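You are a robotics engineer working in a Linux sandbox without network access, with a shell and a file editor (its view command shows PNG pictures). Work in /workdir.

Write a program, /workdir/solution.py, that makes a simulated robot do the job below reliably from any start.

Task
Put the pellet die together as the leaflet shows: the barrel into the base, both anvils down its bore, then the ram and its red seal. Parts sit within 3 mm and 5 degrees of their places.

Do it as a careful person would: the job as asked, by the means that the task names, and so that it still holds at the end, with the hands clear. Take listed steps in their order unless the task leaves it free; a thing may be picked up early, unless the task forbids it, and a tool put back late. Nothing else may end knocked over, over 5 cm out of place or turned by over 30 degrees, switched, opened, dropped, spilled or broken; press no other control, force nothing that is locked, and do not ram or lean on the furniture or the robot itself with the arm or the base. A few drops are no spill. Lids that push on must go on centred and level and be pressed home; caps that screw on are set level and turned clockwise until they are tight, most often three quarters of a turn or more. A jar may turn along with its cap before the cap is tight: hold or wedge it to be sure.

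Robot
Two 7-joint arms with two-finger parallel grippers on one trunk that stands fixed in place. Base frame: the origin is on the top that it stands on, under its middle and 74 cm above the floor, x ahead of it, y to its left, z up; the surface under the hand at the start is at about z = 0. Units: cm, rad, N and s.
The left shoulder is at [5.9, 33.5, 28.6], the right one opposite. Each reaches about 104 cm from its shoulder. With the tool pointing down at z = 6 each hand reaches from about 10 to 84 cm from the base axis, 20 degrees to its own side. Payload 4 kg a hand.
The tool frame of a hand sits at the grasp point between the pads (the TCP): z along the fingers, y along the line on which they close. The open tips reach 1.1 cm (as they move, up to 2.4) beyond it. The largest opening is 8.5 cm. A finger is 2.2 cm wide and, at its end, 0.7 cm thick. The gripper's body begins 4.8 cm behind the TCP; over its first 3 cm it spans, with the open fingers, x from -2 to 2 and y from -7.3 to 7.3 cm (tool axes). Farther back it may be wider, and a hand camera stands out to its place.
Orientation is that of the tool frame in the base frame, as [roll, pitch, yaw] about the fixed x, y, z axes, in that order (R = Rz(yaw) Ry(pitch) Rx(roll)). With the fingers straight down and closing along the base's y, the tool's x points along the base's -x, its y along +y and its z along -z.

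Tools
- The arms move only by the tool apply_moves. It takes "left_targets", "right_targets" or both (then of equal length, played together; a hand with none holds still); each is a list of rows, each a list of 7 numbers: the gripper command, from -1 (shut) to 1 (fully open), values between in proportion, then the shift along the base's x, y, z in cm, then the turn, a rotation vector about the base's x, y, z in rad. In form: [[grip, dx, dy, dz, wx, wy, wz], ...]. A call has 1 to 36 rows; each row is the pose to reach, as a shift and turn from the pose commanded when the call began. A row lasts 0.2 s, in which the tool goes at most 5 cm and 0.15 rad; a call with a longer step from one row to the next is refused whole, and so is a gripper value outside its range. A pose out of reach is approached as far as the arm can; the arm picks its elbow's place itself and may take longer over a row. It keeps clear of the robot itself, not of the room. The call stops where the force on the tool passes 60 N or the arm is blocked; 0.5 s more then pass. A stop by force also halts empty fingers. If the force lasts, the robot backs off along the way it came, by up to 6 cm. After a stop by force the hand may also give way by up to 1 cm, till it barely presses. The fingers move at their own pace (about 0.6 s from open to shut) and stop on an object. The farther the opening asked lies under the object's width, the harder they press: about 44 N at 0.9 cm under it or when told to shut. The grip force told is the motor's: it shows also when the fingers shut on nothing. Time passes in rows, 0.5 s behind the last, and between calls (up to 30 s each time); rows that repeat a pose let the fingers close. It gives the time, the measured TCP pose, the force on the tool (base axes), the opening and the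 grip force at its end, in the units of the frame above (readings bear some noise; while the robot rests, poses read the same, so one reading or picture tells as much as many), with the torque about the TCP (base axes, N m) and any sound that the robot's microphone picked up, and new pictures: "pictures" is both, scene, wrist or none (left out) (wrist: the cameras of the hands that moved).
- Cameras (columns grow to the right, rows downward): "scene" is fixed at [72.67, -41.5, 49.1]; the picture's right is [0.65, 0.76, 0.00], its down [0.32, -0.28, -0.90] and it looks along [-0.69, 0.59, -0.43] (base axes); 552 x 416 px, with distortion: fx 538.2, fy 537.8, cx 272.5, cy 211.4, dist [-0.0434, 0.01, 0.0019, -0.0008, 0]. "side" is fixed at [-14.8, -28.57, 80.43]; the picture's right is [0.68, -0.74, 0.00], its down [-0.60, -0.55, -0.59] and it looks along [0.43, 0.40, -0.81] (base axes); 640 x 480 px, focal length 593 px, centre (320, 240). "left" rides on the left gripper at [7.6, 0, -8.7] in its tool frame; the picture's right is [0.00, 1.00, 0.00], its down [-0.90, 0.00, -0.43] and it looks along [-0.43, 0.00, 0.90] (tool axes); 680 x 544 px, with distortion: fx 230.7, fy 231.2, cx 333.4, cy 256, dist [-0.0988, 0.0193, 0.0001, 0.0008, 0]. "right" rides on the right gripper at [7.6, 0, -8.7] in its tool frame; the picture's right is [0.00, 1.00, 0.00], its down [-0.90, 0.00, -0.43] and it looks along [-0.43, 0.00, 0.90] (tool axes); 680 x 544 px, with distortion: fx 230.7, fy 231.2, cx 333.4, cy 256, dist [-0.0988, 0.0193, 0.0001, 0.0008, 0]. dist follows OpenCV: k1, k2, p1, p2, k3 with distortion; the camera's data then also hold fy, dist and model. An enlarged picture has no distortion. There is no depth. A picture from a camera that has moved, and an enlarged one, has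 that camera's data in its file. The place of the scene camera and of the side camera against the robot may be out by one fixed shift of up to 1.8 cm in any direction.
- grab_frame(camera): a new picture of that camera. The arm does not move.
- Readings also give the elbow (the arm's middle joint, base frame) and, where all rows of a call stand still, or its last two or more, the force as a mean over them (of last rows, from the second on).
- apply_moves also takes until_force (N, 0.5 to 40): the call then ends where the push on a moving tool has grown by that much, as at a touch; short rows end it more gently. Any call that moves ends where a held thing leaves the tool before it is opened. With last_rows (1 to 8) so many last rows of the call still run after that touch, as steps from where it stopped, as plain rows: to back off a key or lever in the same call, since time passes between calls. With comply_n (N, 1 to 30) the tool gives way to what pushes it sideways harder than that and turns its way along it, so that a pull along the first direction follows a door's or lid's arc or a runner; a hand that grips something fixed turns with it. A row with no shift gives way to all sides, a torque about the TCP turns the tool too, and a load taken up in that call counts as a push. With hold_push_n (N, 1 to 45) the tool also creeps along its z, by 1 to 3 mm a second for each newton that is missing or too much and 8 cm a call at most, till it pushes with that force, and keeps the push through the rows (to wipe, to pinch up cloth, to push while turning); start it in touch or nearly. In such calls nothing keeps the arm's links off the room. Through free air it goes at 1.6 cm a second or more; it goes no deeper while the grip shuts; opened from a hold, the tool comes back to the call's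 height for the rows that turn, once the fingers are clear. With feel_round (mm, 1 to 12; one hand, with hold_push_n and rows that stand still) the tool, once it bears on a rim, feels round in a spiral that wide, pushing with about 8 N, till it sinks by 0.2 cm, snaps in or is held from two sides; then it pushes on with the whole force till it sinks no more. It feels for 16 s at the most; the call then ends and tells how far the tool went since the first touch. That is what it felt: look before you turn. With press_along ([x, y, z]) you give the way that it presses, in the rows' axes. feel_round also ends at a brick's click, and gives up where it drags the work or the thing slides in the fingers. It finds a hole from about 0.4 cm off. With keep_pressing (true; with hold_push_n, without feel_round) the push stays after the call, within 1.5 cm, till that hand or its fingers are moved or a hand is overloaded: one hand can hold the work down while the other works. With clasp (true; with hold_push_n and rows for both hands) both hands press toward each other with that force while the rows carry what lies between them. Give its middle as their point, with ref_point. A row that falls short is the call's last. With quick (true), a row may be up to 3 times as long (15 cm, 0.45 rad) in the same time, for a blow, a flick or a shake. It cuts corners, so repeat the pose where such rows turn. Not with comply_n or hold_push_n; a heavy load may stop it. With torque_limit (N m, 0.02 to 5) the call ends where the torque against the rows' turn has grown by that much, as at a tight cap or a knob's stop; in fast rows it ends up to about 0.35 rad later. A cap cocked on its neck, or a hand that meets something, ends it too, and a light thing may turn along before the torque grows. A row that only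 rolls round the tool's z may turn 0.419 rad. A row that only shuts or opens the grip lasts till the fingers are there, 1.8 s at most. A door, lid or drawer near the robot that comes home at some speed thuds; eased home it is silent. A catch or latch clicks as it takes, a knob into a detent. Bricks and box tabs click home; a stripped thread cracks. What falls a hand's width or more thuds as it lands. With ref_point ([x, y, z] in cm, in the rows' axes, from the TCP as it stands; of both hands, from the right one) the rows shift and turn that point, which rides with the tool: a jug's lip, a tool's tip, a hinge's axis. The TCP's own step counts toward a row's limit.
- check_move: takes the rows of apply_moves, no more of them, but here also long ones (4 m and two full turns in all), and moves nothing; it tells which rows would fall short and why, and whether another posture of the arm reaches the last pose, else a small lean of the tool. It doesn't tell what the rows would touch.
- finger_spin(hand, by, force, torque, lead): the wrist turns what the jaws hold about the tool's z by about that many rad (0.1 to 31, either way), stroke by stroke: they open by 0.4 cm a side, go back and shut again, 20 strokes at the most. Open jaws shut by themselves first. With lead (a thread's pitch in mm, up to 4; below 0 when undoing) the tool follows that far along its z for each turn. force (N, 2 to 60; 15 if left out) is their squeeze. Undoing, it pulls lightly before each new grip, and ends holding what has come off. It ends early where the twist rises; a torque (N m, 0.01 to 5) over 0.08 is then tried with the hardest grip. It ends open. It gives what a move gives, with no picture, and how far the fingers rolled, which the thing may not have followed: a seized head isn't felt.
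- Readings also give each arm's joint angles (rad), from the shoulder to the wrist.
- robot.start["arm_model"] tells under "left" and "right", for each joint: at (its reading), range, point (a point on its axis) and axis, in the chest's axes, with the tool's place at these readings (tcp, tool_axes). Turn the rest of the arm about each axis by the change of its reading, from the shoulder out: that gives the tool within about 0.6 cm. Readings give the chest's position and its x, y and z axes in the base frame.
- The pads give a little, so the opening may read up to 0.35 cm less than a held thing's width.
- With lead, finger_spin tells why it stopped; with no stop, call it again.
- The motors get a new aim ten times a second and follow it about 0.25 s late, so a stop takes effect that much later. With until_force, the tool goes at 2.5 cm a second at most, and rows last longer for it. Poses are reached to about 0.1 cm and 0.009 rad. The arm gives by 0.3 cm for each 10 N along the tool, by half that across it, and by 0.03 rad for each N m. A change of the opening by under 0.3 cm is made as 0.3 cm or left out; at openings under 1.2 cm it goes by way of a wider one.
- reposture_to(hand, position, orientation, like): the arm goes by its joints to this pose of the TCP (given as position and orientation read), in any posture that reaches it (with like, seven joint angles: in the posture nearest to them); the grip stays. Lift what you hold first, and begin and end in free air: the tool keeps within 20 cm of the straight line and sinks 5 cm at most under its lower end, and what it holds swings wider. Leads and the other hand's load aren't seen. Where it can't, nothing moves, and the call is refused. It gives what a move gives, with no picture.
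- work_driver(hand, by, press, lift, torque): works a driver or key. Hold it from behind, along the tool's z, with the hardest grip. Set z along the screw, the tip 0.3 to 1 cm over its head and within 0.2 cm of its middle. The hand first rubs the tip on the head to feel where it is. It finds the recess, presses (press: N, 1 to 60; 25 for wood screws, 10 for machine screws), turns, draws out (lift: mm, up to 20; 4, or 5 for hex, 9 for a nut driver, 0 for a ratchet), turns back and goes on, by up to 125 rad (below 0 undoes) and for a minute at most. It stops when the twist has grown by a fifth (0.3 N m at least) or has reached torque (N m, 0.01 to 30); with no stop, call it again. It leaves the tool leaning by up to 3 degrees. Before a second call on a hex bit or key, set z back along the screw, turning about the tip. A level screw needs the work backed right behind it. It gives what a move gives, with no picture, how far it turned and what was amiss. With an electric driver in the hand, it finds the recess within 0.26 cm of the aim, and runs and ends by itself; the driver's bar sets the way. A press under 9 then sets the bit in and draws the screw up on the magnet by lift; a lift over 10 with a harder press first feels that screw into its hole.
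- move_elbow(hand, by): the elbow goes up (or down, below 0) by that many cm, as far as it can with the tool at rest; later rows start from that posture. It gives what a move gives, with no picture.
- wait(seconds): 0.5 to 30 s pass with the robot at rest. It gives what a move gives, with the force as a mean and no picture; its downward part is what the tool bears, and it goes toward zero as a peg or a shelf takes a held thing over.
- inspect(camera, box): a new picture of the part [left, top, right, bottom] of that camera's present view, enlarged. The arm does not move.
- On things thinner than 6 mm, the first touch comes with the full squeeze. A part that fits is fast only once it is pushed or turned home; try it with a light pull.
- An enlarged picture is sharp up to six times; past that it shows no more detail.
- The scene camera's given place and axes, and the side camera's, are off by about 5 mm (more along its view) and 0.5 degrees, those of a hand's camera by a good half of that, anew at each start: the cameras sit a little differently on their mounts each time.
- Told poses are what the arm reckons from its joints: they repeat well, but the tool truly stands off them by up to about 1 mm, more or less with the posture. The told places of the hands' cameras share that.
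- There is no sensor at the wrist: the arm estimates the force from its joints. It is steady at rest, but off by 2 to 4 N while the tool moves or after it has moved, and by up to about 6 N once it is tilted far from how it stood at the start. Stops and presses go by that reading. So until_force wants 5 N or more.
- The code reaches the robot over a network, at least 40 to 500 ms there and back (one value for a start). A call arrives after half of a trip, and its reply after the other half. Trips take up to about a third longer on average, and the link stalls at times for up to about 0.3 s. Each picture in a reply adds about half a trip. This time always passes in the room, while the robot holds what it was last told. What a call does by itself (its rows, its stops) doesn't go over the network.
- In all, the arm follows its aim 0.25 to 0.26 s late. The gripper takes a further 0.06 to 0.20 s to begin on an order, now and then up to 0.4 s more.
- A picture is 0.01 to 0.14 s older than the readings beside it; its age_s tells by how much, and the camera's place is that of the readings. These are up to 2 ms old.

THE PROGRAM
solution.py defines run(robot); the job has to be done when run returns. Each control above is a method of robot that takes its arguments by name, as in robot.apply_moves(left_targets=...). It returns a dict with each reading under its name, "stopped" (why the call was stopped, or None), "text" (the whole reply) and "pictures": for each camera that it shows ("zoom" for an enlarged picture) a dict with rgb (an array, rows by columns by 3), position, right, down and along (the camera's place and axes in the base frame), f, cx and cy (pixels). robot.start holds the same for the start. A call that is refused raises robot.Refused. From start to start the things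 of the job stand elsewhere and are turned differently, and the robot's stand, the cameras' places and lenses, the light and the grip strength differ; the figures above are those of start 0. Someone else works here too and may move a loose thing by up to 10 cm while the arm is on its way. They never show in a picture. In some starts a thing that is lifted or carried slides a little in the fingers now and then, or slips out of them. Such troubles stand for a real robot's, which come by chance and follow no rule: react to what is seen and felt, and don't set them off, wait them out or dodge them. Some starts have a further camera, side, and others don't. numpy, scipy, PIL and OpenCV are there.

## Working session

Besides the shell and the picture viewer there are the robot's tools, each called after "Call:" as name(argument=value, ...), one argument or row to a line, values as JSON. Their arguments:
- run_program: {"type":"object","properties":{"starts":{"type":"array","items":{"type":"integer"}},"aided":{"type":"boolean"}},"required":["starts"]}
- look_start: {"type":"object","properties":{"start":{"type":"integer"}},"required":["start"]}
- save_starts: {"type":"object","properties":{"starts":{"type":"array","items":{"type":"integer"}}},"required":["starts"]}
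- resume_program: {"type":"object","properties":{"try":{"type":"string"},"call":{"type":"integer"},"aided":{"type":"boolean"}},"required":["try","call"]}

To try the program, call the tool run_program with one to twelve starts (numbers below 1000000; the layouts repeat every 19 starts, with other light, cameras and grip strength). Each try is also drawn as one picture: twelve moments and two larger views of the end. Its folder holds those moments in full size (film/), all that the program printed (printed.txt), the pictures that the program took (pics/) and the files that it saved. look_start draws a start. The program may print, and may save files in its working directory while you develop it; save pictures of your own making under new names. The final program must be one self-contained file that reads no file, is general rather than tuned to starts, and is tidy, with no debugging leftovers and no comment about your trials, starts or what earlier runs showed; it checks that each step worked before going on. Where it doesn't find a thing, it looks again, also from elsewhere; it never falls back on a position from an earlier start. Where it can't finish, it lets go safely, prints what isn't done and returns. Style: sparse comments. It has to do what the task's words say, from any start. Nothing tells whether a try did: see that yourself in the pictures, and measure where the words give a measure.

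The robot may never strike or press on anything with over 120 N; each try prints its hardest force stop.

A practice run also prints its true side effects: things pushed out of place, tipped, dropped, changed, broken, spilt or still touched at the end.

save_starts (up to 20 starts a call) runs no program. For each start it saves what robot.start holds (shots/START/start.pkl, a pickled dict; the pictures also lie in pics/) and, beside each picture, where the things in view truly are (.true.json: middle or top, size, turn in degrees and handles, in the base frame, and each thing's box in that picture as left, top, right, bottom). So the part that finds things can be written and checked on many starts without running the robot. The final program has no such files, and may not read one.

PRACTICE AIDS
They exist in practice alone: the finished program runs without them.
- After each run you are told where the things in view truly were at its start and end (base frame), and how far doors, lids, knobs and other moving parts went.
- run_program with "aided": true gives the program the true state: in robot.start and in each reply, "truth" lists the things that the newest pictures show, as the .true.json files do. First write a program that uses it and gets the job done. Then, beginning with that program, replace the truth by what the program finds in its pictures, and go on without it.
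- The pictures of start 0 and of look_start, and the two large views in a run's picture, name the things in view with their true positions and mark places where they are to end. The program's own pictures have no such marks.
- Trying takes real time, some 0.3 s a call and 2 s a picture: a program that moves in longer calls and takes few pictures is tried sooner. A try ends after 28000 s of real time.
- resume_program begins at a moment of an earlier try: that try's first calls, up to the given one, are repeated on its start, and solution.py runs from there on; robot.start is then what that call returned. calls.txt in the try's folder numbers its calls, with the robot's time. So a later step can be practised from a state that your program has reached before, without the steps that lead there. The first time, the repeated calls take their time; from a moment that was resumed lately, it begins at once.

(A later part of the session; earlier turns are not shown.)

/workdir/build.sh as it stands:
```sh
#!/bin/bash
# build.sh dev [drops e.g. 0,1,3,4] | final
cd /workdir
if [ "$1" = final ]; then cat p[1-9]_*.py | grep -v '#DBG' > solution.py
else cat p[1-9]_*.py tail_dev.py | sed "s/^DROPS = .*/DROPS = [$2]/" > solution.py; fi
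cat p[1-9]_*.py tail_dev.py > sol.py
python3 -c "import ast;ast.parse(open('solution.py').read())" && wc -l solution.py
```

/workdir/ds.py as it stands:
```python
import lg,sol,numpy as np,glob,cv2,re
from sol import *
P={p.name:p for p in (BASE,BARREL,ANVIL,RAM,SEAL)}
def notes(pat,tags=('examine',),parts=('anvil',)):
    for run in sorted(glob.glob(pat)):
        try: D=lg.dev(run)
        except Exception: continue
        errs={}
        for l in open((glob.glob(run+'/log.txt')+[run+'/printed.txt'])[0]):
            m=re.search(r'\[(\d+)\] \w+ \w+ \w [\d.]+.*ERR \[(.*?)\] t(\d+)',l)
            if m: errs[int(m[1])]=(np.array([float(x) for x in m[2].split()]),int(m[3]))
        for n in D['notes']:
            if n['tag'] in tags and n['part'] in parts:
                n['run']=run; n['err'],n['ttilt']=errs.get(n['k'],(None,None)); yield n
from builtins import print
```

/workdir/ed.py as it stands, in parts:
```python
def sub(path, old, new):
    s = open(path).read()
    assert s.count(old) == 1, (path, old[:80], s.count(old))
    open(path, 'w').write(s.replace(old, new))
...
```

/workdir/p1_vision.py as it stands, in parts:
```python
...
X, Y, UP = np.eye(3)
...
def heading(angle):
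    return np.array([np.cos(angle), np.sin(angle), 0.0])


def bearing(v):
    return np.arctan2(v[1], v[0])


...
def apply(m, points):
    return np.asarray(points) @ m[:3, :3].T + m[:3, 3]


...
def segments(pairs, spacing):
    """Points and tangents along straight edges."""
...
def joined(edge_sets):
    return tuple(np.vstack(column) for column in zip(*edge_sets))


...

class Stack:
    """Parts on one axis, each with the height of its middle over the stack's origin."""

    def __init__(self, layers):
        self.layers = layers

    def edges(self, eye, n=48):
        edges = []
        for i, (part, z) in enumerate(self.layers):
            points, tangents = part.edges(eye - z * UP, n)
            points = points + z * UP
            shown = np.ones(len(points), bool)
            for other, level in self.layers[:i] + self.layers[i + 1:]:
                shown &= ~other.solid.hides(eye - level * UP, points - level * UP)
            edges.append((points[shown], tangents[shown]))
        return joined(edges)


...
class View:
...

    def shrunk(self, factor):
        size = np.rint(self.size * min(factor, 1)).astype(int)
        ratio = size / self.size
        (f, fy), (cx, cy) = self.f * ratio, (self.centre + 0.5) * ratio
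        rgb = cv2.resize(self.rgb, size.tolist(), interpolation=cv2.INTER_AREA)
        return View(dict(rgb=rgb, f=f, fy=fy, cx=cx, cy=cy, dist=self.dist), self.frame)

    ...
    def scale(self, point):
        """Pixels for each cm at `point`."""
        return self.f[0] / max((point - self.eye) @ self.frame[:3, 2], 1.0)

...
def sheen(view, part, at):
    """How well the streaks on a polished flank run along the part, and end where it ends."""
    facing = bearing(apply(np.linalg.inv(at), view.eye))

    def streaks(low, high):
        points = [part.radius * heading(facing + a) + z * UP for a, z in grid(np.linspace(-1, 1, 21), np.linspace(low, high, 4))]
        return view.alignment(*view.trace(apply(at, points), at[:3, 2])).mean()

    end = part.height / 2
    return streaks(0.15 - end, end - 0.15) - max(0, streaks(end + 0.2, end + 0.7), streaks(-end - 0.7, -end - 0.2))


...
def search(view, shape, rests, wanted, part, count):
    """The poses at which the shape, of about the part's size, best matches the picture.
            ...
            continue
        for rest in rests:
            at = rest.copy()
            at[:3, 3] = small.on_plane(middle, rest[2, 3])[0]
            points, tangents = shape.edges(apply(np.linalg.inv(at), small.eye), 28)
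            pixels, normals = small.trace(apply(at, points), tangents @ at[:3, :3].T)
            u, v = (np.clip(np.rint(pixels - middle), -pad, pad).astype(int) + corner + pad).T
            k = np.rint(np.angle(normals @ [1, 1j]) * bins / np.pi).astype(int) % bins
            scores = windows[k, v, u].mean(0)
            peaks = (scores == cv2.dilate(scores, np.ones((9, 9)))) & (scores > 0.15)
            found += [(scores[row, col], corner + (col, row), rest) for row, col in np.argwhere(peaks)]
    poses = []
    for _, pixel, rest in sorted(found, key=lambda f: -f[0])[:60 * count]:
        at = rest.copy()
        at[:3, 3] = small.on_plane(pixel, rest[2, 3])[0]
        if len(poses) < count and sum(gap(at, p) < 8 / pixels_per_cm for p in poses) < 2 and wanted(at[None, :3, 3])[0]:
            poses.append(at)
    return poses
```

```bash
cd /workdir; sed -n 285,365p p5_work.py; cat t_comb.py; cat ed.py
```

```text
            grasp = pose(thing.at[:3, 3], np.cross(before[:3, 2], axis)) @ pose(-before[:3, 3]) @ grasp
            tight = self.effort(hand, [grasp], hold.open, self.obstacles(hand, thing)) == np.inf
            if tight or gap(before, thing.at) > 1.5 or axis @ before[:3, 2] < np.cos(0.25):
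                raise Setback("it lies otherwise than was thought")
            if short:
                hand.move(backed(grasp, 4), backed(grasp, short), step=1.0, until_force=12)
        hand.move(grasp, step=0.3, until_force=12)
        hand.grip(hold.shut)
        if abs(hand["opening"] - 2 * thing.part.radius) > 0.4:
            hand.grip(hold.open)
            hand.move(backed(hand.aim, 5))
            thing.fell = True
            thing.reject()
            raise Setback("the fingers missed it")
        hand.load, hand.held, hand.hold = thing, held, hold
        hand.move(self.lifted(thing, hand.aim), step=0.8)
        self.check_load(hand)
        return hand

    def sight_load(self, hand):
        """Measure how the part sits in the fingers; tells whether it was seen.

        One picture tells little about distance, so a slide is sought along the plumb line first.
        """
        part = hand.load.part
        view = hand.zoom((hand.aim @ hand.held)[:3, 3], part.extent + 0.5)
        pinch = pose((part.height - hand.hold.depth) / 2 * UP)
        forms = [Squeezed(part, hand.held[1, :3], loss) for loss in (0, 0.016, 0.032, 0.05, 0.075)] if part is SEAL else [part]
        expected, closing = hand.aim @ hand.held @ pinch, hand.aim[:3, 1]
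        level = unit(np.cross(closing, UP))
        plumb = np.cross(level, closing)
        options = dict(screens=hand.fingers() + self.standing(), prior=expected, axes=np.column_stack([level, closing, plumb]),
                       window=0.12 * view.scale(expected[:3, 3]))
        guesses, sigma = nudged(expected, 0.08, [level, plumb]), [0.03 if part is SEAL else 0.08, 0.03, 0.1, 0.004, 0.03, 0.004]
        shapes = [Stack([(form, -pinch[2, 3])]) for form in forms]
        at, score, shape = max(((*best_fit(view, s, guesses, sigma, **options), s) for s in shapes), key=lambda r: r[1])
        small = view.shrunk(14 / view.scale(expected[:3, 3]))
        for enough, aside, play in ((0.45, [0], 0.04), (0.36, np.arange(-0.6, 0.7, 0.15), 1)):
            if score < enough or (gap(at, expected) > 0.15 and play < 1):
                guesses = [pose(expected[:3, 3] + x * level + z * plumb, turn * closing) @ pose(-expected[:3, 3]) @ expected
                           for x, z, turn in grid(aside, np.arange(-2.4, 0.8, 0.15), np.arange(-0.6, 0.7, 0.15))]
                guesses = sorted(guesses, key=lambda g: -agreement(small, shape, g, options["screens"][:6]))[:10]
                slid, slid_score = best_fit(view, shape, [at] + guesses, [play, 0.03, 1, 0.004, 0.5, 0.004], **options)
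                if slid_score > score + 0.08:
                    at, score = slid, slid_score
        at = at @ np.linalg.inv(pinch)
        DEV.note(hand, view, hand.load, at, score, "held", shape.layers[0][0], options["screens"], np.linalg.inv(hand.held) @ np.linalg.inv(hand.aim) @ at)  #DBG
        if score > 0.28:
            hand.held = np.linalg.inv(hand.aim) @ at
        return score > 0.28

    def check_load(self, hand):
        thing = hand.load
        pinched = hand["opening"] > 2 * thing.part.radius - 0.5
        if not (pinched and (self.sight_load(hand) or thing.part is not SEAL)):
            thing.lose((hand.aim @ hand.held)[:3, 3])
            hand.load, thing.fell = None, True
            hand.grip(hand.hold.open)
            raise Setback("it slipped from the fingers")

    # ---- seating

    def carry(self, hand, site):
        """Bring the held part over the site; tells whether this grip allows that."""
        part, options = hand.load.part, []
        for cost, tool in self.placings(hand, part, hand.held, hand.hold.open, site, self.obstacles(hand)):
            above = shifted(tool, self.hover(part, site, (tool @ hand.held)[:3, 3]) * UP)
            options.append((cost + 0.15 * abs(hand.twist(tool) - hand.twist(hand.aim)), hand, [above, tool]))
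        option, legs = self.first_open(options)
        if option:
            hand.follow(legs)
        return option is not None

    def lower(self, hand, site, feel):
        """Lower the held part into the site; returns how far it stays above its place."""
        part = hand.load.part
        middle = site.release(part, hand.held)
        if middle is None:
            raise Setback("it has shifted in the fingers")
        goal = righted(hand.aim, hand.held, middle)
        entry = site.mouth + part.height / 2 - middle[2]
from t_ex import *
run=sys.argv[1]; part=P[sys.argv[2]]; c0,c1,k=map(int,sys.argv[3:6])
n=[n for n in lg.dev(run)['notes'] if n['k']==k][0]
b=bench(n); sc=[Solid(c) for c in n['screens']]; true=np.array(eval(sys.argv[6]))
off=np.linalg.inv(View(lg.note_view(n).picture).frame)@n['frame']
fs=lg.files(run); ims=[]
for c in range(c0,c1+1):
    if c not in fs: continue
    p=lg.pic(run,fs[c]); v=View(p,View(p).frame@off)
    if not v.inside(v.project(true)): print(c,'out'); continue
    t=time.time()
    gs=search(v,part,resting_poses(part,True),lambda p:np.ones(len(p),bool),part,6)
    print(c,fs[c],'scale %.0f'%v.scale(true),'%.1fs'%(time.time()-t))
    m=v.rgb[:,:,::-1].copy()
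    for g in gs:
        at,s=b.settle(v,part,g,sc)
        print('    ',g[:3,3]-true,'%.0f'%np.degrees(bearing(g[:3,2])),'->',at[:3,3]-true,'%.0f'%np.degrees(bearing(at[:3,2])),'%.2f'%s, 'edges %.2f sheen %.2f'%(agreement(v,part,at,sc),sheen(v,part,at)))
        for u in visible_edges(v,part,g)[1]: cv2.circle(m,u.astype(int).tolist(),1,(0,255,0),-1)
    ims.append(cv2.resize(m,(510,408)))
ims=ims[:6]
while len(ims)%3: ims.append(ims[0]*0)
cv2.imwrite('v/a.jpg',np.vstack([np.hstack(ims[i:i+3]) for i in range(0,len(ims),3)]))
def sub(path, old, new):
    s = open(path).read()
    assert s.count(old) == 1, (path, old[:80], s.count(old))
    open(path, 'w').write(s.replace(old, new))
def between(path, start, end, new):
    s = open(path).read()
    assert s.count(start) == 1, (path, start, s.count(start))
    a = s.index(start); b = s.index(end, a + 1) if end else len(s)
    open(path, 'w').write(s[:a] + new + s[b:])
```

```bash
cd /workdir; cat t_ex.py; cat lg.py; python3 t_comb.py runs/018_start13 ram 316 325 57 58.9,11.6,1.5
```

```text
# offline: re-run settle on logged examine notes, guess = logged fit (or previous fit of that part)
import sys,re,time
from ds import *
from multiprocessing import Pool
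def holder_of(n):
    for c in n['screens']:
        if len(c)==8 and abs(c[:,2].max()-0.78)<0.12 and abs(np.linalg.norm(c[0]-c[4])-18)<0.1:
            return pose((*c.mean(0)[:2],0), bearing(c[4]-c[0])*UP)
def bench(n):
    b=Bench.__new__(Bench); b.holder=holder_of(n); b.base=Thing(BASE,1.2,seated=True)
    b.pieces=[Thing(BARREL,3.6)]
    for c in n['screens']:
        if len(c)==32 and abs(np.ptp(c[:,0])-7.1)<0.15 and abs(c[:,2].mean()-1.2)<0.3: b.base.at=pose(c.mean(0))
        if len(c)==32 and abs(np.ptp(c[:,0])-3.92)<0.1 and abs(c[:,2].mean()-3.6)<0.2: b.pieces[0].seated=True
    return b
def one(n):
    if holder_of(n) is None or n['err'] is None: return None
    b=bench(n); v=lg.note_view(n); t=time.process_time()
    at,s=b.settle(v,P[n['part']],n['at'],[Solid(c) for c in n['screens']])
    true=n['at'][:3,3]-n['err']
    return n['run'][5:],n['k'],n['part'],n['score'],s,np.linalg.norm(n['err']),np.linalg.norm(at[:3,3]-true),np.degrees(tilt(n['at'])),np.degrees(tilt(at)),n['ttilt'],time.process_time()-t
if __name__=='__main__':
    ns=list(notes(sys.argv[1],('examine',),('anvil','barrel','ram','seal')))
    with Pool(2) as p: rs=[r for r in p.map(one,ns) if r]
    for r in rs:
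        if r[4]<0.45 and r[6]<0.6 or (r[4]>0.3 and (r[6]>0.45 or abs(r[8]-min(r[9],180-r[9]))>5)) or abs(r[3]-r[4])>0.12: print('%s %d %s score %.2f->%.2f err %.2f->%.2f tilt %.0f->%.0f true %d'%r[:-1])
    print(len(rs),'mean cpu',np.mean([r[-1] for r in rs]))
import json,cv2,numpy as np,pickle,glob
import sol
def pic(run,name):
    j=json.load(open(f'{run}/pics/{name}.json')); p={k:(np.array(v) if isinstance(v,list) else v) for k,v in j.items()}
    p['rgb']=cv2.imread(f'{run}/pics/{name}.png')[:,:,::-1].copy(); return p
def dev(run): return pickle.load(open(f'{run}/dev.pkl','rb'))
def note_view(n):
    p=dict(n['picture']); p['rgb']=cv2.imdecode(p['rgb'],1); return sol.View(p,n['frame'])
def draw(view,shape,at,screens=(),text=''):
    m=view.rgb[:,:,::-1].copy()
    for u in sol.visible_edges(view,shape,at,screens,72)[1]: cv2.circle(m,(int(u[0]*16),int(u[1]*16)),14,(0,255,0),-1,cv2.LINE_AA,4)
    cv2.putText(m,text,(5,30),0,1,(0,255,255),2); return m
def files(run):
    D=dev(run); fs=sorted((f.split('/')[-1][:-4] for f in glob.glob(f'{run}/pics/*.png') if '/000_' not in f),key=lambda s:int(s.split('_')[0]))
    ns=[n for n,name,kw,r in D['log'] if name in ('inspect','grab_frame')]
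    return dict(zip(ns,fs))
319 368_left scale 9 2.7s
     [-85.8  -88.4   -0.45] -45 -> [-86.8  -89.25  -0.85] 147 0.12 edges 0.00 sheen 0.25
     [-86.38 -89.65  -0.45] -34 -> [-87.59 -90.71  -0.85] 168 0.18 edges 0.00 sheen 0.50
     [-92.09 -94.12  -0.45] -45 -> [-92.97 -95.23  -0.85] 102 0.19 edges 0.00 sheen 0.55
     [-13.62  45.96  -0.45] 11 -> [-13.87  46.9   -0.83] 11 0.09 edges 0.38 sheen -0.14
     [-85.79 -88.7   -0.45] -34 -> [-86.59 -89.75  -0.85] 150 0.10 edges 0.00 sheen 0.21
     [-86.38 -89.65  -0.45] -45 -> [-87.39 -90.91  -0.85] -45 0.19 edges 0.00 sheen 0.38
320 out
321 370_zoom scale 20 0.8s
     [-11.81 -16.19  -0.45] -11 -> [-11.47 -15.43   1.56] -11 0.11 edges 0.34 sheen -0.11
     [ 1.48  0.42 -0.45] -79 -> [ 1.53  0.09 -0.05] 6 -0.04 edges 0.12 sheen -0.22
     [ 2.13  0.96 -0.45] -45 -> [ 1.91  0.71 -0.05] 42 0.05 edges 0.04 sheen 0.06
     [ 2.33  1.14 -0.45] -34 -> [ 2.57  1.25 -0.05] 72 -0.00 edges 0.07 sheen -0.08
     [-11.75 -15.99  -0.45] -23 -> [-10.19 -13.94   4.75] 18 0.07 edges 0.19 sheen -0.07
     [-10.68 -17.08  -0.45] -45 -> [-10.08 -15.63   1.55] 30 0.09 edges 0.19 sheen -0.04
322 371_zoom scale 23 0.7s
     [-10.39 -16.35  -0.45] -0 -> [-10.12 -15.6    1.55] -0 0.11 edges 0.32 sheen -0.09
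     [-11.85 -16.27  -0.45] -11 -> [-11.53 -15.64   1.55] 168 0.08 edges 0.33 sheen -0.15
     [-0.28  3.19 -0.45] -90 -> [-0.41  2.72 -0.05] -91 0.07 edges 0.21 sheen -0.09
     [-0.45  0.59 -0.45] -56 -> [-0.4   0.54 -0.05] 27 0.18 edges 0.13 sheen 0.24
     [-0.25  0.76 -0.45] -56 -> [-0.4   0.54 -0.05] 27 0.18 edges 0.14 sheen 0.24
     [-0.34 -0.45 -0.45] -11 -> [-0.3  -0.43 -0.05] 3 0.09 edges 0.27 sheen -0.10
323 372_zoom scale 18 0.8s
     [ 1.95  0.71 -0.45] -56 -> [ 1.63  0.73 -0.03] 123 -0.11 edges 0.23 sheen -0.44
     [-11.77 -16.26  -0.45] -11 -> [-11.48 -15.43   1.55] -11 0.07 edges 0.38 sheen -0.19
     [ 2.26  1.01 -0.45] -45 -> [ 2.13  1.25 -0.05] 72 0.01 edges 0.09 sheen -0.07
     [ 1.91  0.71 -0.45] -45 -> [ 1.6   0.7  -0.03] 134 -0.03 edges 0.23 sheen -0.29
     [-11.77 -16.06  -0.45] -23 -> [-11.19 -15.19   1.55] 9 0.04 edges 0.24 sheen -0.18
     [ 2.26  1.07 -0.45] -34 -> [ 2.17  1.31 -0.05] 69 0.02 edges 0.10 sheen -0.07
324 out
325 out
```

View /workdir/v/a.jpg

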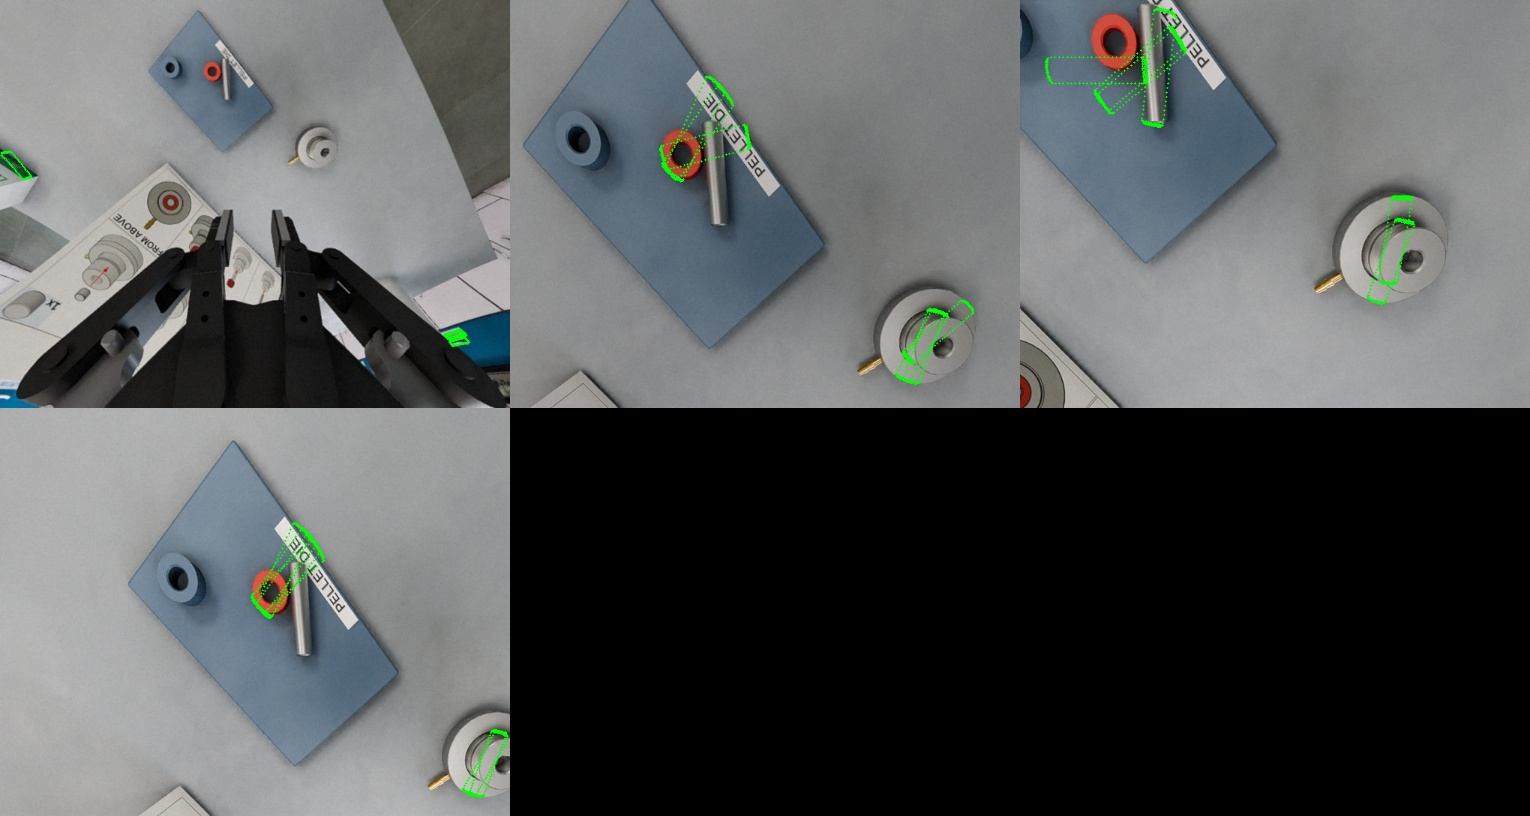

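```bash
cd /workdir; python3 t_comb.py runs/018_start13 barrel 73 83 17 49.4,5,2 | cut -c1-130; cat ds.py; ls runs
```

```text
76 096_left scale 8 3.2s
     [ 53.57 108.16   0.4 ] -23 -> [ 54.49 109.69   0.  ] -23 -0.34 edges 0.00 sheen -0.68
     [-11.94  21.84   0.4 ] -68 -> [-12.28  22.22   0.  ] -68 -0.06 edges 0.00 sheen -0.24
     [ 66.48 159.63   0.4 ] -23 -> [ 67.38 162.04   0.  ] -23 -0.16 edges 0.00 sheen -0.32
     [25.   -2.91  0.4 ] -90 -> [25.35 -3.06 -0.  ] -90 -0.25 edges 0.00 sheen -0.50
     [ 53.74 107.81   0.4 ] -34 -> [ 54.67 109.34   0.  ] -34 -0.30 edges 0.00 sheen -0.61
     [44.1 71.9  0.4] -34 -> [44.9  72.95  0.  ] -34 -0.29 edges 0.00 sheen -0.58
77 out
78 099_zoom scale 45 0.1s
     [-0.12 -0.12  0.4 ] -79 -> [0.04 0.08 0.05] 100 0.38 edges 0.47 sheen 0.28
     [-0.05 -0.26  0.4 ] 11 -> [ 0.1  -0.15  0.03] 11 0.03 edges 0.22 sheen -0.15
     [1.21 0.61 0.4 ] 11 -> [1.29 0.71 0.02] 10 -0.02 edges 0.23 sheen -0.28
     [ 1.35 -4.12  0.4 ] 68 -> [ 1.35 -3.97  0.06] 66 0.02 edges 0.17 sheen -0.13
     [ 1.84 -4.37  0.4 ] 56 -> [ 1.73 -4.16  0.07] 57 0.08 edges 0.19 sheen -0.03
     [-1.44 -3.54  0.4 ] -90 -> [-1.42 -3.41  0.04] 91 -0.00 edges 0.16 sheen -0.16
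79 100_zoom scale 17 0.8s
     [-0.43  0.41  0.4 ] 23 -> [0.04 0.62 0.  ] 20 -0.12 edges 0.24 sheen -0.48
     [-0.34  0.26  0.4 ] 23 -> [-0.31  0.18  0.05] 22 -0.12 edges 0.22 sheen -0.46
     [-3.96 -1.24  0.4 ] 11 -> [-3.79 -0.97  0.01] 11 0.03 edges 0.19 sheen -0.12
     [ 0.72 -3.89  0.4 ] 79 -> [ 1.06 -3.76  0.02] 79 -0.20 edges 0.19 sheen -0.60
     [ 1.32 -3.94  0.4 ] 68 -> [ 1.06 -3.87  0.07] 67 0.01 edges 0.28 sheen -0.27
     [-3.97 -4.46  0.4 ] -56 -> [-4.15 -4.35  0.01] 124 0.14 edges 0.19 sheen 0.09
80 101_zoom scale 22 0.4s
     [21.87 -1.64  0.4 ] -79 -> [22.36 -1.99  0.  ] 102 -0.02 edges 0.01 sheen -0.05
     [23.12 -2.88  0.4 ] -90 -> [23.13 -3.01  0.04] 91 -0.04 edges 0.35 sheen -0.40
     [22.28 -5.43  0.4 ] -79 -> [22.58 -5.59  0.  ] -79 -0.08 edges 0.01 sheen -0.17
     [24.77 -2.96  0.4 ] -90 -> [25.11 -2.91  0.  ] -90 -0.10 edges 0.00 sheen -0.21
     [ 9.81 15.53  0.4 ] -34 -> [ 9.56 15.18  0.82] 148 0.03 edges 0.22 sheen -0.16
     [-0.03  0.18  0.4 ] 11 -> [-0.02  0.46  0.04] 10 -0.06 edges 0.32 sheen -0.45
81 103_zoom scale 16 0.8s
     [-0.31  0.41  0.4 ] -0 -> [-0.    0.53  0.01] -177 -0.11 edges 0.24 sheen -0.47
     [-0.37  0.16  0.4 ] 11 -> [-0.02  0.45  0.02] 10 -0.05 edges 0.39 sheen -0.50
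     [-5.01 -5.41  0.4 ] -45 -> [-5.11 -5.26  0.02] -47 0.08 edges 0.11 sheen 0.06
     [-4.   -1.35  0.4 ] 11 -> [-3.8  -1.03  0.  ] 11 0.02 edges 0.16 sheen -0.12
     [1.13 0.76 0.4 ] 11 -> [1.29 0.7  0.11] 11 0.00 edges 0.38 sheen -0.38
     [-5.33 -5.43  0.4 ] -45 -> [-5.42 -5.59  0.01] -45 0.10 edges 0.14 sheen 0.05
82 104_zoom scale 23 0.4s
     [13.89 14.76  0.4 ] -34 -> [13.48 14.48  0.8 ] -34 -0.10 edges 0.00 sheen -0.19
     [15.  15.4  0.4] -45 -> [14.78 15.3   0.8 ] -45 -0.07 edges 0.00 sheen -0.13
     [14.92 16.41  0.4 ] -23 -> [14.7 15.9  0.8] -23 -0.04 edges 0.00 sheen -0.07
     [17.35 17.62  0.4 ] -45 -> [17.28 18.    0.01] 136 -0.03 edges 0.00 sheen -0.06
     [ 9.8  15.32  0.4 ] -34 -> [ 9.41 14.97  0.81] 148 0.12 edges 0.25 sheen -0.02
     [10.92 14.97  0.4 ] -34 -> [10.67 14.71  0.81] -34 0.03 edges 0.09 sheen -0.04
83 out
import lg,sol,numpy as np,glob,cv2,re
from sol import *
P={p.name:p for p in (BASE,BARREL,ANVIL,RAM,SEAL)}
def notes(pat,tags=('examine',),parts=('anvil',)):
    for run in sorted(glob.glob(pat)):
        try: D=lg.dev(run)
        except Exception: continue
        errs={}
        for l in open((glob.glob(run+'/log.txt')+[run+'/printed.txt'])[0]):
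            m=re.search(r'\[(\d+)\] \w+ \w+ \w [\d.]+.*ERR \[(.*?)\] t(\d+)',l)
            if m: errs[int(m[1])]=(np.array([float(x) for x in m[2].split()]),int(m[3]))
        for n in D['notes']:
            if n['tag'] in tags and n['part'] in parts:
                n['run']=run; n['err'],n['ttilt']=errs.get(n['k'],(None,None)); yield n
from builtins import print
002_start0
003_start1
004_start1
005_start18
006_start10
007_start10
008_start10
009_start10
010_start0
011_start0
012_start0
013_start1
013_start2
013_start3
013_start4
014_start12
014_start17
014_start5
014_start6
014_start7
015_start10
015_start11
015_start12
015_start17
015_start5
015_start7
015_start8
015_start9
016_start13
016_start14
016_start15
016_start16
016_start18
016_start19
017_start13
017_start16
017_start19
017_start7
018_start13
018_start19
018_start5
018_start7
```

View /workdir/v/a.jpg

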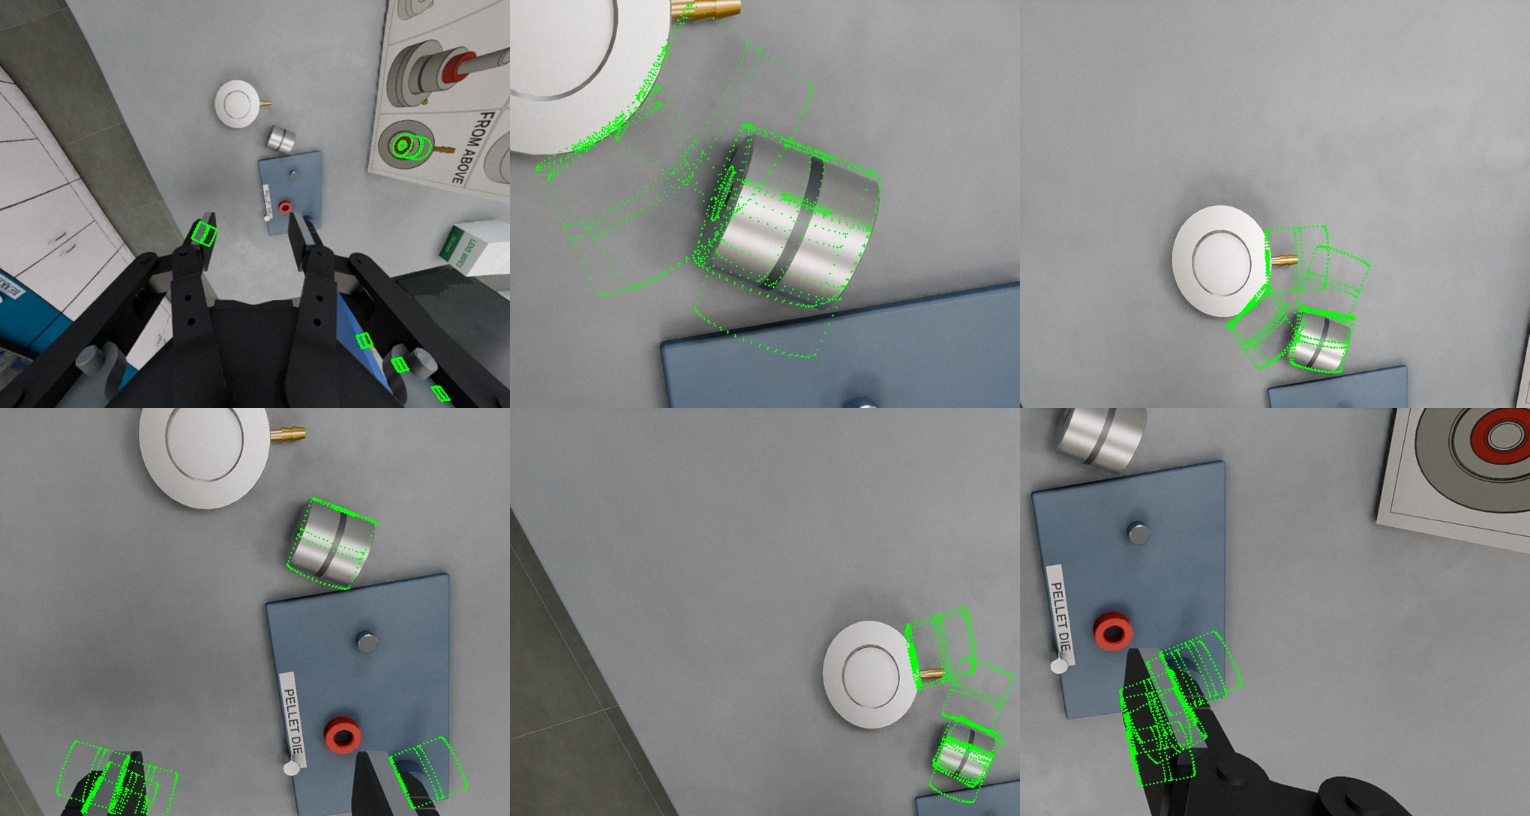

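```bash
cd /workdir; python3 - <<'E'
from ed import *
sub('p1_vision.py','''class Stack:
    """Parts on one axis''','''class Polished:
    """A steel part seen from the side, with the streaks that run along its flank."""

    def __init__(self, part):
        self.part = part

    def edges(self, eye, n=48):
        end = (self.part.height / 2 - 0.1) * UP
        feet = [self.part.radius * heading(bearing(eye) + a) for a in np.linspace(-1.1, 1.1, 6)]
        streaks = segments([(f - end, f + end) for f in feet], 10 * self.part.radius / n)
        return joined([self.part.edges(eye, n), streaks])


class Stack:
    """Parts on one axis''')
sub('p1_vision.py','''            scores = windows[k, v, u].mean(0)
''','''            _, once = np.unique((u // 3) * 4096 + v // 3, return_index=True)
            scores = windows[k[once], v[once], u[once]].mean(0)
''')
sub('p1_vision.py','''    def shrunk(self, factor):
        size = np.rint''','''    @lru_cache(maxsize=8)
    def shrunk(self, factor):
        size = np.rint''')
sub('p1_vision.py','''    facing = bearing(apply(np.linalg.inv(at), view.eye))

    def streaks''','''    facing = bearing(apply(np.linalg.inv(at), view.eye))
    if part.radius > 1:
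        view = view.shrunk(1 / np.ceil(part.radius * view.scale(at[:3, 3]) / 35))

    def streaks''')
s=open('t_comb.py').read().replace("search(v,part,resting","search(v,Polished(part),resting").replace("lambda p:np.ones(len(p),bool)","lambda p:np.linalg.norm(p-true,axis=1)<25")
open('t_comb.py','w').write(s)
E
./build.sh dev; python3 t_comb.py runs/018_start13 barrel 73 83 17 49.4,5,2 | cut -c1-130;  python3 t_comb.py runs/018_start13 ram 316 325 57 58.9,11.6,1.5 | cut -c1-130
```

```text
1928 solution.py
76 096_left scale 8 1.5s
     [-0.17  0.02  0.4 ] -79 -> [0.07 0.11 0.01] 100 0.32 edges 0.45 sheen 0.18
     [-11.85  21.7    0.4 ] -68 -> [-12.19  22.08   0.  ] -68 -0.09 edges 0.00 sheen -0.34
     [-11.48  21.92   0.4 ] -79 -> [-11.62  22.51   0.  ] -79 -0.08 edges 0.00 sheen -0.31
     [-0.56 -0.08  0.4 ] -68 -> [-0.13 -0.07  0.02] -71 0.27 edges 0.31 sheen 0.22
     [-12.78  20.53   0.4 ] -23 -> [-12.93  20.9    0.  ] -23 -0.24 edges 0.00 sheen -0.64
     [-11.37  20.13   0.4 ] -34 -> [-11.7   20.49   0.  ] -34 -0.94 edges 0.00 sheen 0.16
77 out
78 099_zoom scale 45 0.1s
     [-0.12 -0.12  0.4 ] -79 -> [ 0.07 -0.09  0.05] 100 0.31 edges 0.25 sheen 0.36
     [-0.37 -0.29  0.4 ] -68 -> [-0.08 -0.05  0.01] 111 0.29 edges 0.21 sheen 0.37
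     [1.09 0.52 0.4 ] -79 -> [0.96 0.54 0.08] 102 0.22 edges 0.17 sheen 0.27
     [1.26 0.83 0.4 ] 11 -> [1.44 0.73 0.02] 10 -0.14 edges 0.19 sheen -0.48
     [-0.48  2.29  0.4 ] -79 -> [-0.4   2.41  0.06] 101 0.20 edges 0.10 sheen 0.31
     [0.67 2.16 0.4 ] 11 -> [0.96 2.05 0.08] 12 -0.05 edges 0.17 sheen -0.27
79 100_zoom scale 17 1.1s
     [-0.16 -0.05  0.4 ] -79 -> [0.05 0.11 0.02] 100 0.31 edges 0.51 sheen 0.10
     [-0.11  0.2   0.4 ] -68 -> [-0.21 -0.02  0.06] 110 0.27 edges 0.27 sheen 0.27
     [1.09 0.59 0.4 ] 11 -> [1.28 0.69 0.09] 10 -0.03 edges 0.39 sheen -0.44
     [-2.17 -9.25  0.4 ] 34 -> [-1.79 -9.23  1.62] 33 0.10 edges 0.08 sheen 0.12
     [0.04 7.15 0.4 ] 56 -> [0.28 6.79 0.8 ] 56 -0.00 edges 0.12 sheen -0.17
     [0.63 6.91 0.4 ] 45 -> [0.62 6.95 0.8 ] -137 0.07 edges 0.21 sheen -0.10
80 101_zoom scale 22 0.5s
     [0.04 0.06 0.4 ] -79 -> [0.05 0.1  0.04] 100 0.24 edges 0.50 sheen -0.03
     [0.16 0.14 0.4 ] -79 -> [ 0.09 -0.12  0.04] 100 0.25 edges 0.22 sheen 0.27
     [-1.2  -0.28  0.4 ] -68 -> [-0.88 -0.16  0.02] 111 0.24 edges 0.26 sheen 0.22
     [12.95 14.55  0.4 ] -11 -> [12.43 14.45  0.81] -12 0.02 edges 0.19 sheen -0.17
     [0.6  6.78 0.4 ] 45 -> [0.6  6.7  0.84] 43 0.09 edges 0.17 sheen -0.01
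     [0.52 6.92 0.4 ] 45 -> [0.6  6.71 0.83] 43 0.09 edges 0.17 sheen -0.01
81 103_zoom scale 16 0.8s
     [-0.19 -0.15  0.4 ] -79 -> [0.06 0.11 0.02] 100 0.33 edges 0.51 sheen 0.12
     [ 0.28 -0.26  0.4 ] -90 -> [0.48 0.06 0.05] -86 0.33 edges 0.29 sheen 0.38
     [1.22 0.6  0.4 ] 11 -> [1.29 0.7  0.12] 11 0.00 edges 0.39 sheen -0.39
     [0.56 2.82 0.4 ] 23 -> [0.76 2.87 0.04] 22 -0.04 edges 0.15 sheen -0.23
     [-0.56  2.22  0.4 ] -79 -> [-0.34  2.28  0.05] 100 0.18 edges 0.29 sheen 0.06
     [-0.98  1.91  0.4 ] -68 -> [-1.27  2.04  0.09] 109 0.06 edges 0.23 sheen -0.12
82 104_zoom scale 23 0.4s
     [-0.11 -0.18  0.4 ] -79 -> [-0.21  0.12  0.05] 101 0.18 edges 0.50 sheen -0.17
     [ 0.27 -0.08  0.4 ] -90 -> [ 0.4   0.11 -0.  ] -87 0.22 edges 0.31 sheen 0.12
     [-7.8  21.86  0.4 ] 23 -> [-8.09 22.24  0.  ] 23 -0.05 edges 0.00 sheen -0.10
     [1.45 0.24 0.4 ] -79 -> [1.39 0.2  0.02] 100 0.19 edges 0.13 sheen 0.26
     [15.98 16.79  0.4 ] -56 -> [16.2 17.3  0. ] -56 -0.09 edges 0.00 sheen -0.18
     [15.18 16.83  0.4 ] -34 -> [14.96 16.52  0.8 ] -34 -0.22 edges 0.00 sheen -0.43
83 out
319 368_left scale 9 1.2s
     [-0.24 -0.08 -0.45] -0 -> [-0.27 -0.32 -0.05] 3 0.41 edges 0.36 sheen 0.45
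     [-0.34 -0.07 -0.45] 11 -> [-0.27 -0.33 -0.05] 3 0.41 edges 0.36 sheen 0.45
     [-19.26   7.83  -0.45] 34 -> [-19.59   8.08  -0.84] 34 0.04 edges 0.00 sheen 0.08
     [-16.02  10.69  -0.45] 34 -> [-16.46  10.81  -0.85] 39 -0.06 edges 0.00 sheen -0.12
     [-19.26   8.3   -0.45] 45 -> [-19.58   8.47  -0.85] 45 0.08 edges 0.00 sheen 0.16
     [-15.88   9.75  -0.45] 45 -> [-16.36  10.18  -0.85] 33 0.04 edges 0.00 sheen 0.09
320 out
321 370_zoom scale 20 1.2s
     [-0.19 -0.17 -0.45] -0 -> [-0.21 -0.17 -0.05] 2 0.39 edges 0.39 sheen 0.39
     [-0.23 -0.68 -0.45] -0 -> [-0.21 -0.17 -0.05] 2 0.39 edges 0.39 sheen 0.39
     [ 0.28 -0.2  -0.45] -0 -> [-0.07 -0.16 -0.05] 1 0.38 edges 0.27 sheen 0.50
     [-0.19 -0.22 -0.45] -11 -> [-0.21 -0.17 -0.05] 2 0.39 edges 0.39 sheen 0.39
     [-0.88 -0.23 -0.45] -0 -> [-0.6  -0.43 -0.02] 2 0.33 edges 0.24 sheen 0.42
     [-0.19 -0.89 -0.45] -0 -> [-0.15 -0.6  -0.05] 3 0.34 edges 0.25 sheen 0.45
322 371_zoom scale 23 1.0s
     [-0.38 -0.31 -0.45] -0 -> [-0.21 -0.17 -0.05] 2 0.19 edges 0.43 sheen -0.07
     [ 0.55 -0.14 -0.45] -0 -> [ 0.47 -0.14 -0.05] 2 0.21 edges 0.20 sheen 0.22
     [-0.26 -0.59 -0.45] -0 -> [-0.21 -0.17 -0.05] 2 0.18 edges 0.43 sheen -0.08
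     [ 0.17 -0.3  -0.45] -0 -> [-0.21 -0.17 -0.05] 2 0.16 edges 0.43 sheen -0.12
     [ 0.86 -0.16 -0.45] -0 -> [ 0.5  -0.4  -0.04] 2 0.17 edges 0.27 sheen 0.06
     [-0.42 -0.16 -0.45] 11 -> [-0.27 -0.22 -0.02] 11 0.25 edges 0.22 sheen 0.27
323 372_zoom scale 18 1.3s
     [-0.27 -0.08 -0.45] -0 -> [-0.14 -0.16 -0.03] 0 0.43 edges 0.34 sheen 0.52
     [-0.8  -0.62 -0.45] -0 -> [-0.51 -0.46 -0.04] 1 0.35 edges 0.27 sheen 0.43
     [-0.32 -0.71 -0.45] -11 -> [-0.02 -0.88 -0.04] -10 0.35 edges 0.18 sheen 0.53
     [-0.27 -0.02 -0.45] 11 -> [-0.22 -0.17 -0.05] 3 0.41 edges 0.37 sheen 0.45
     [-0.32 -0.53 -0.45] 11 -> [-0.22 -0.51 -0.03] 11 0.40 edges 0.27 sheen 0.53
     [-1.2  -0.83 -0.45] -0 -> [-0.97 -0.92 -0.05] 2 0.30 edges 0.19 sheen 0.40
324 out
325 out
```

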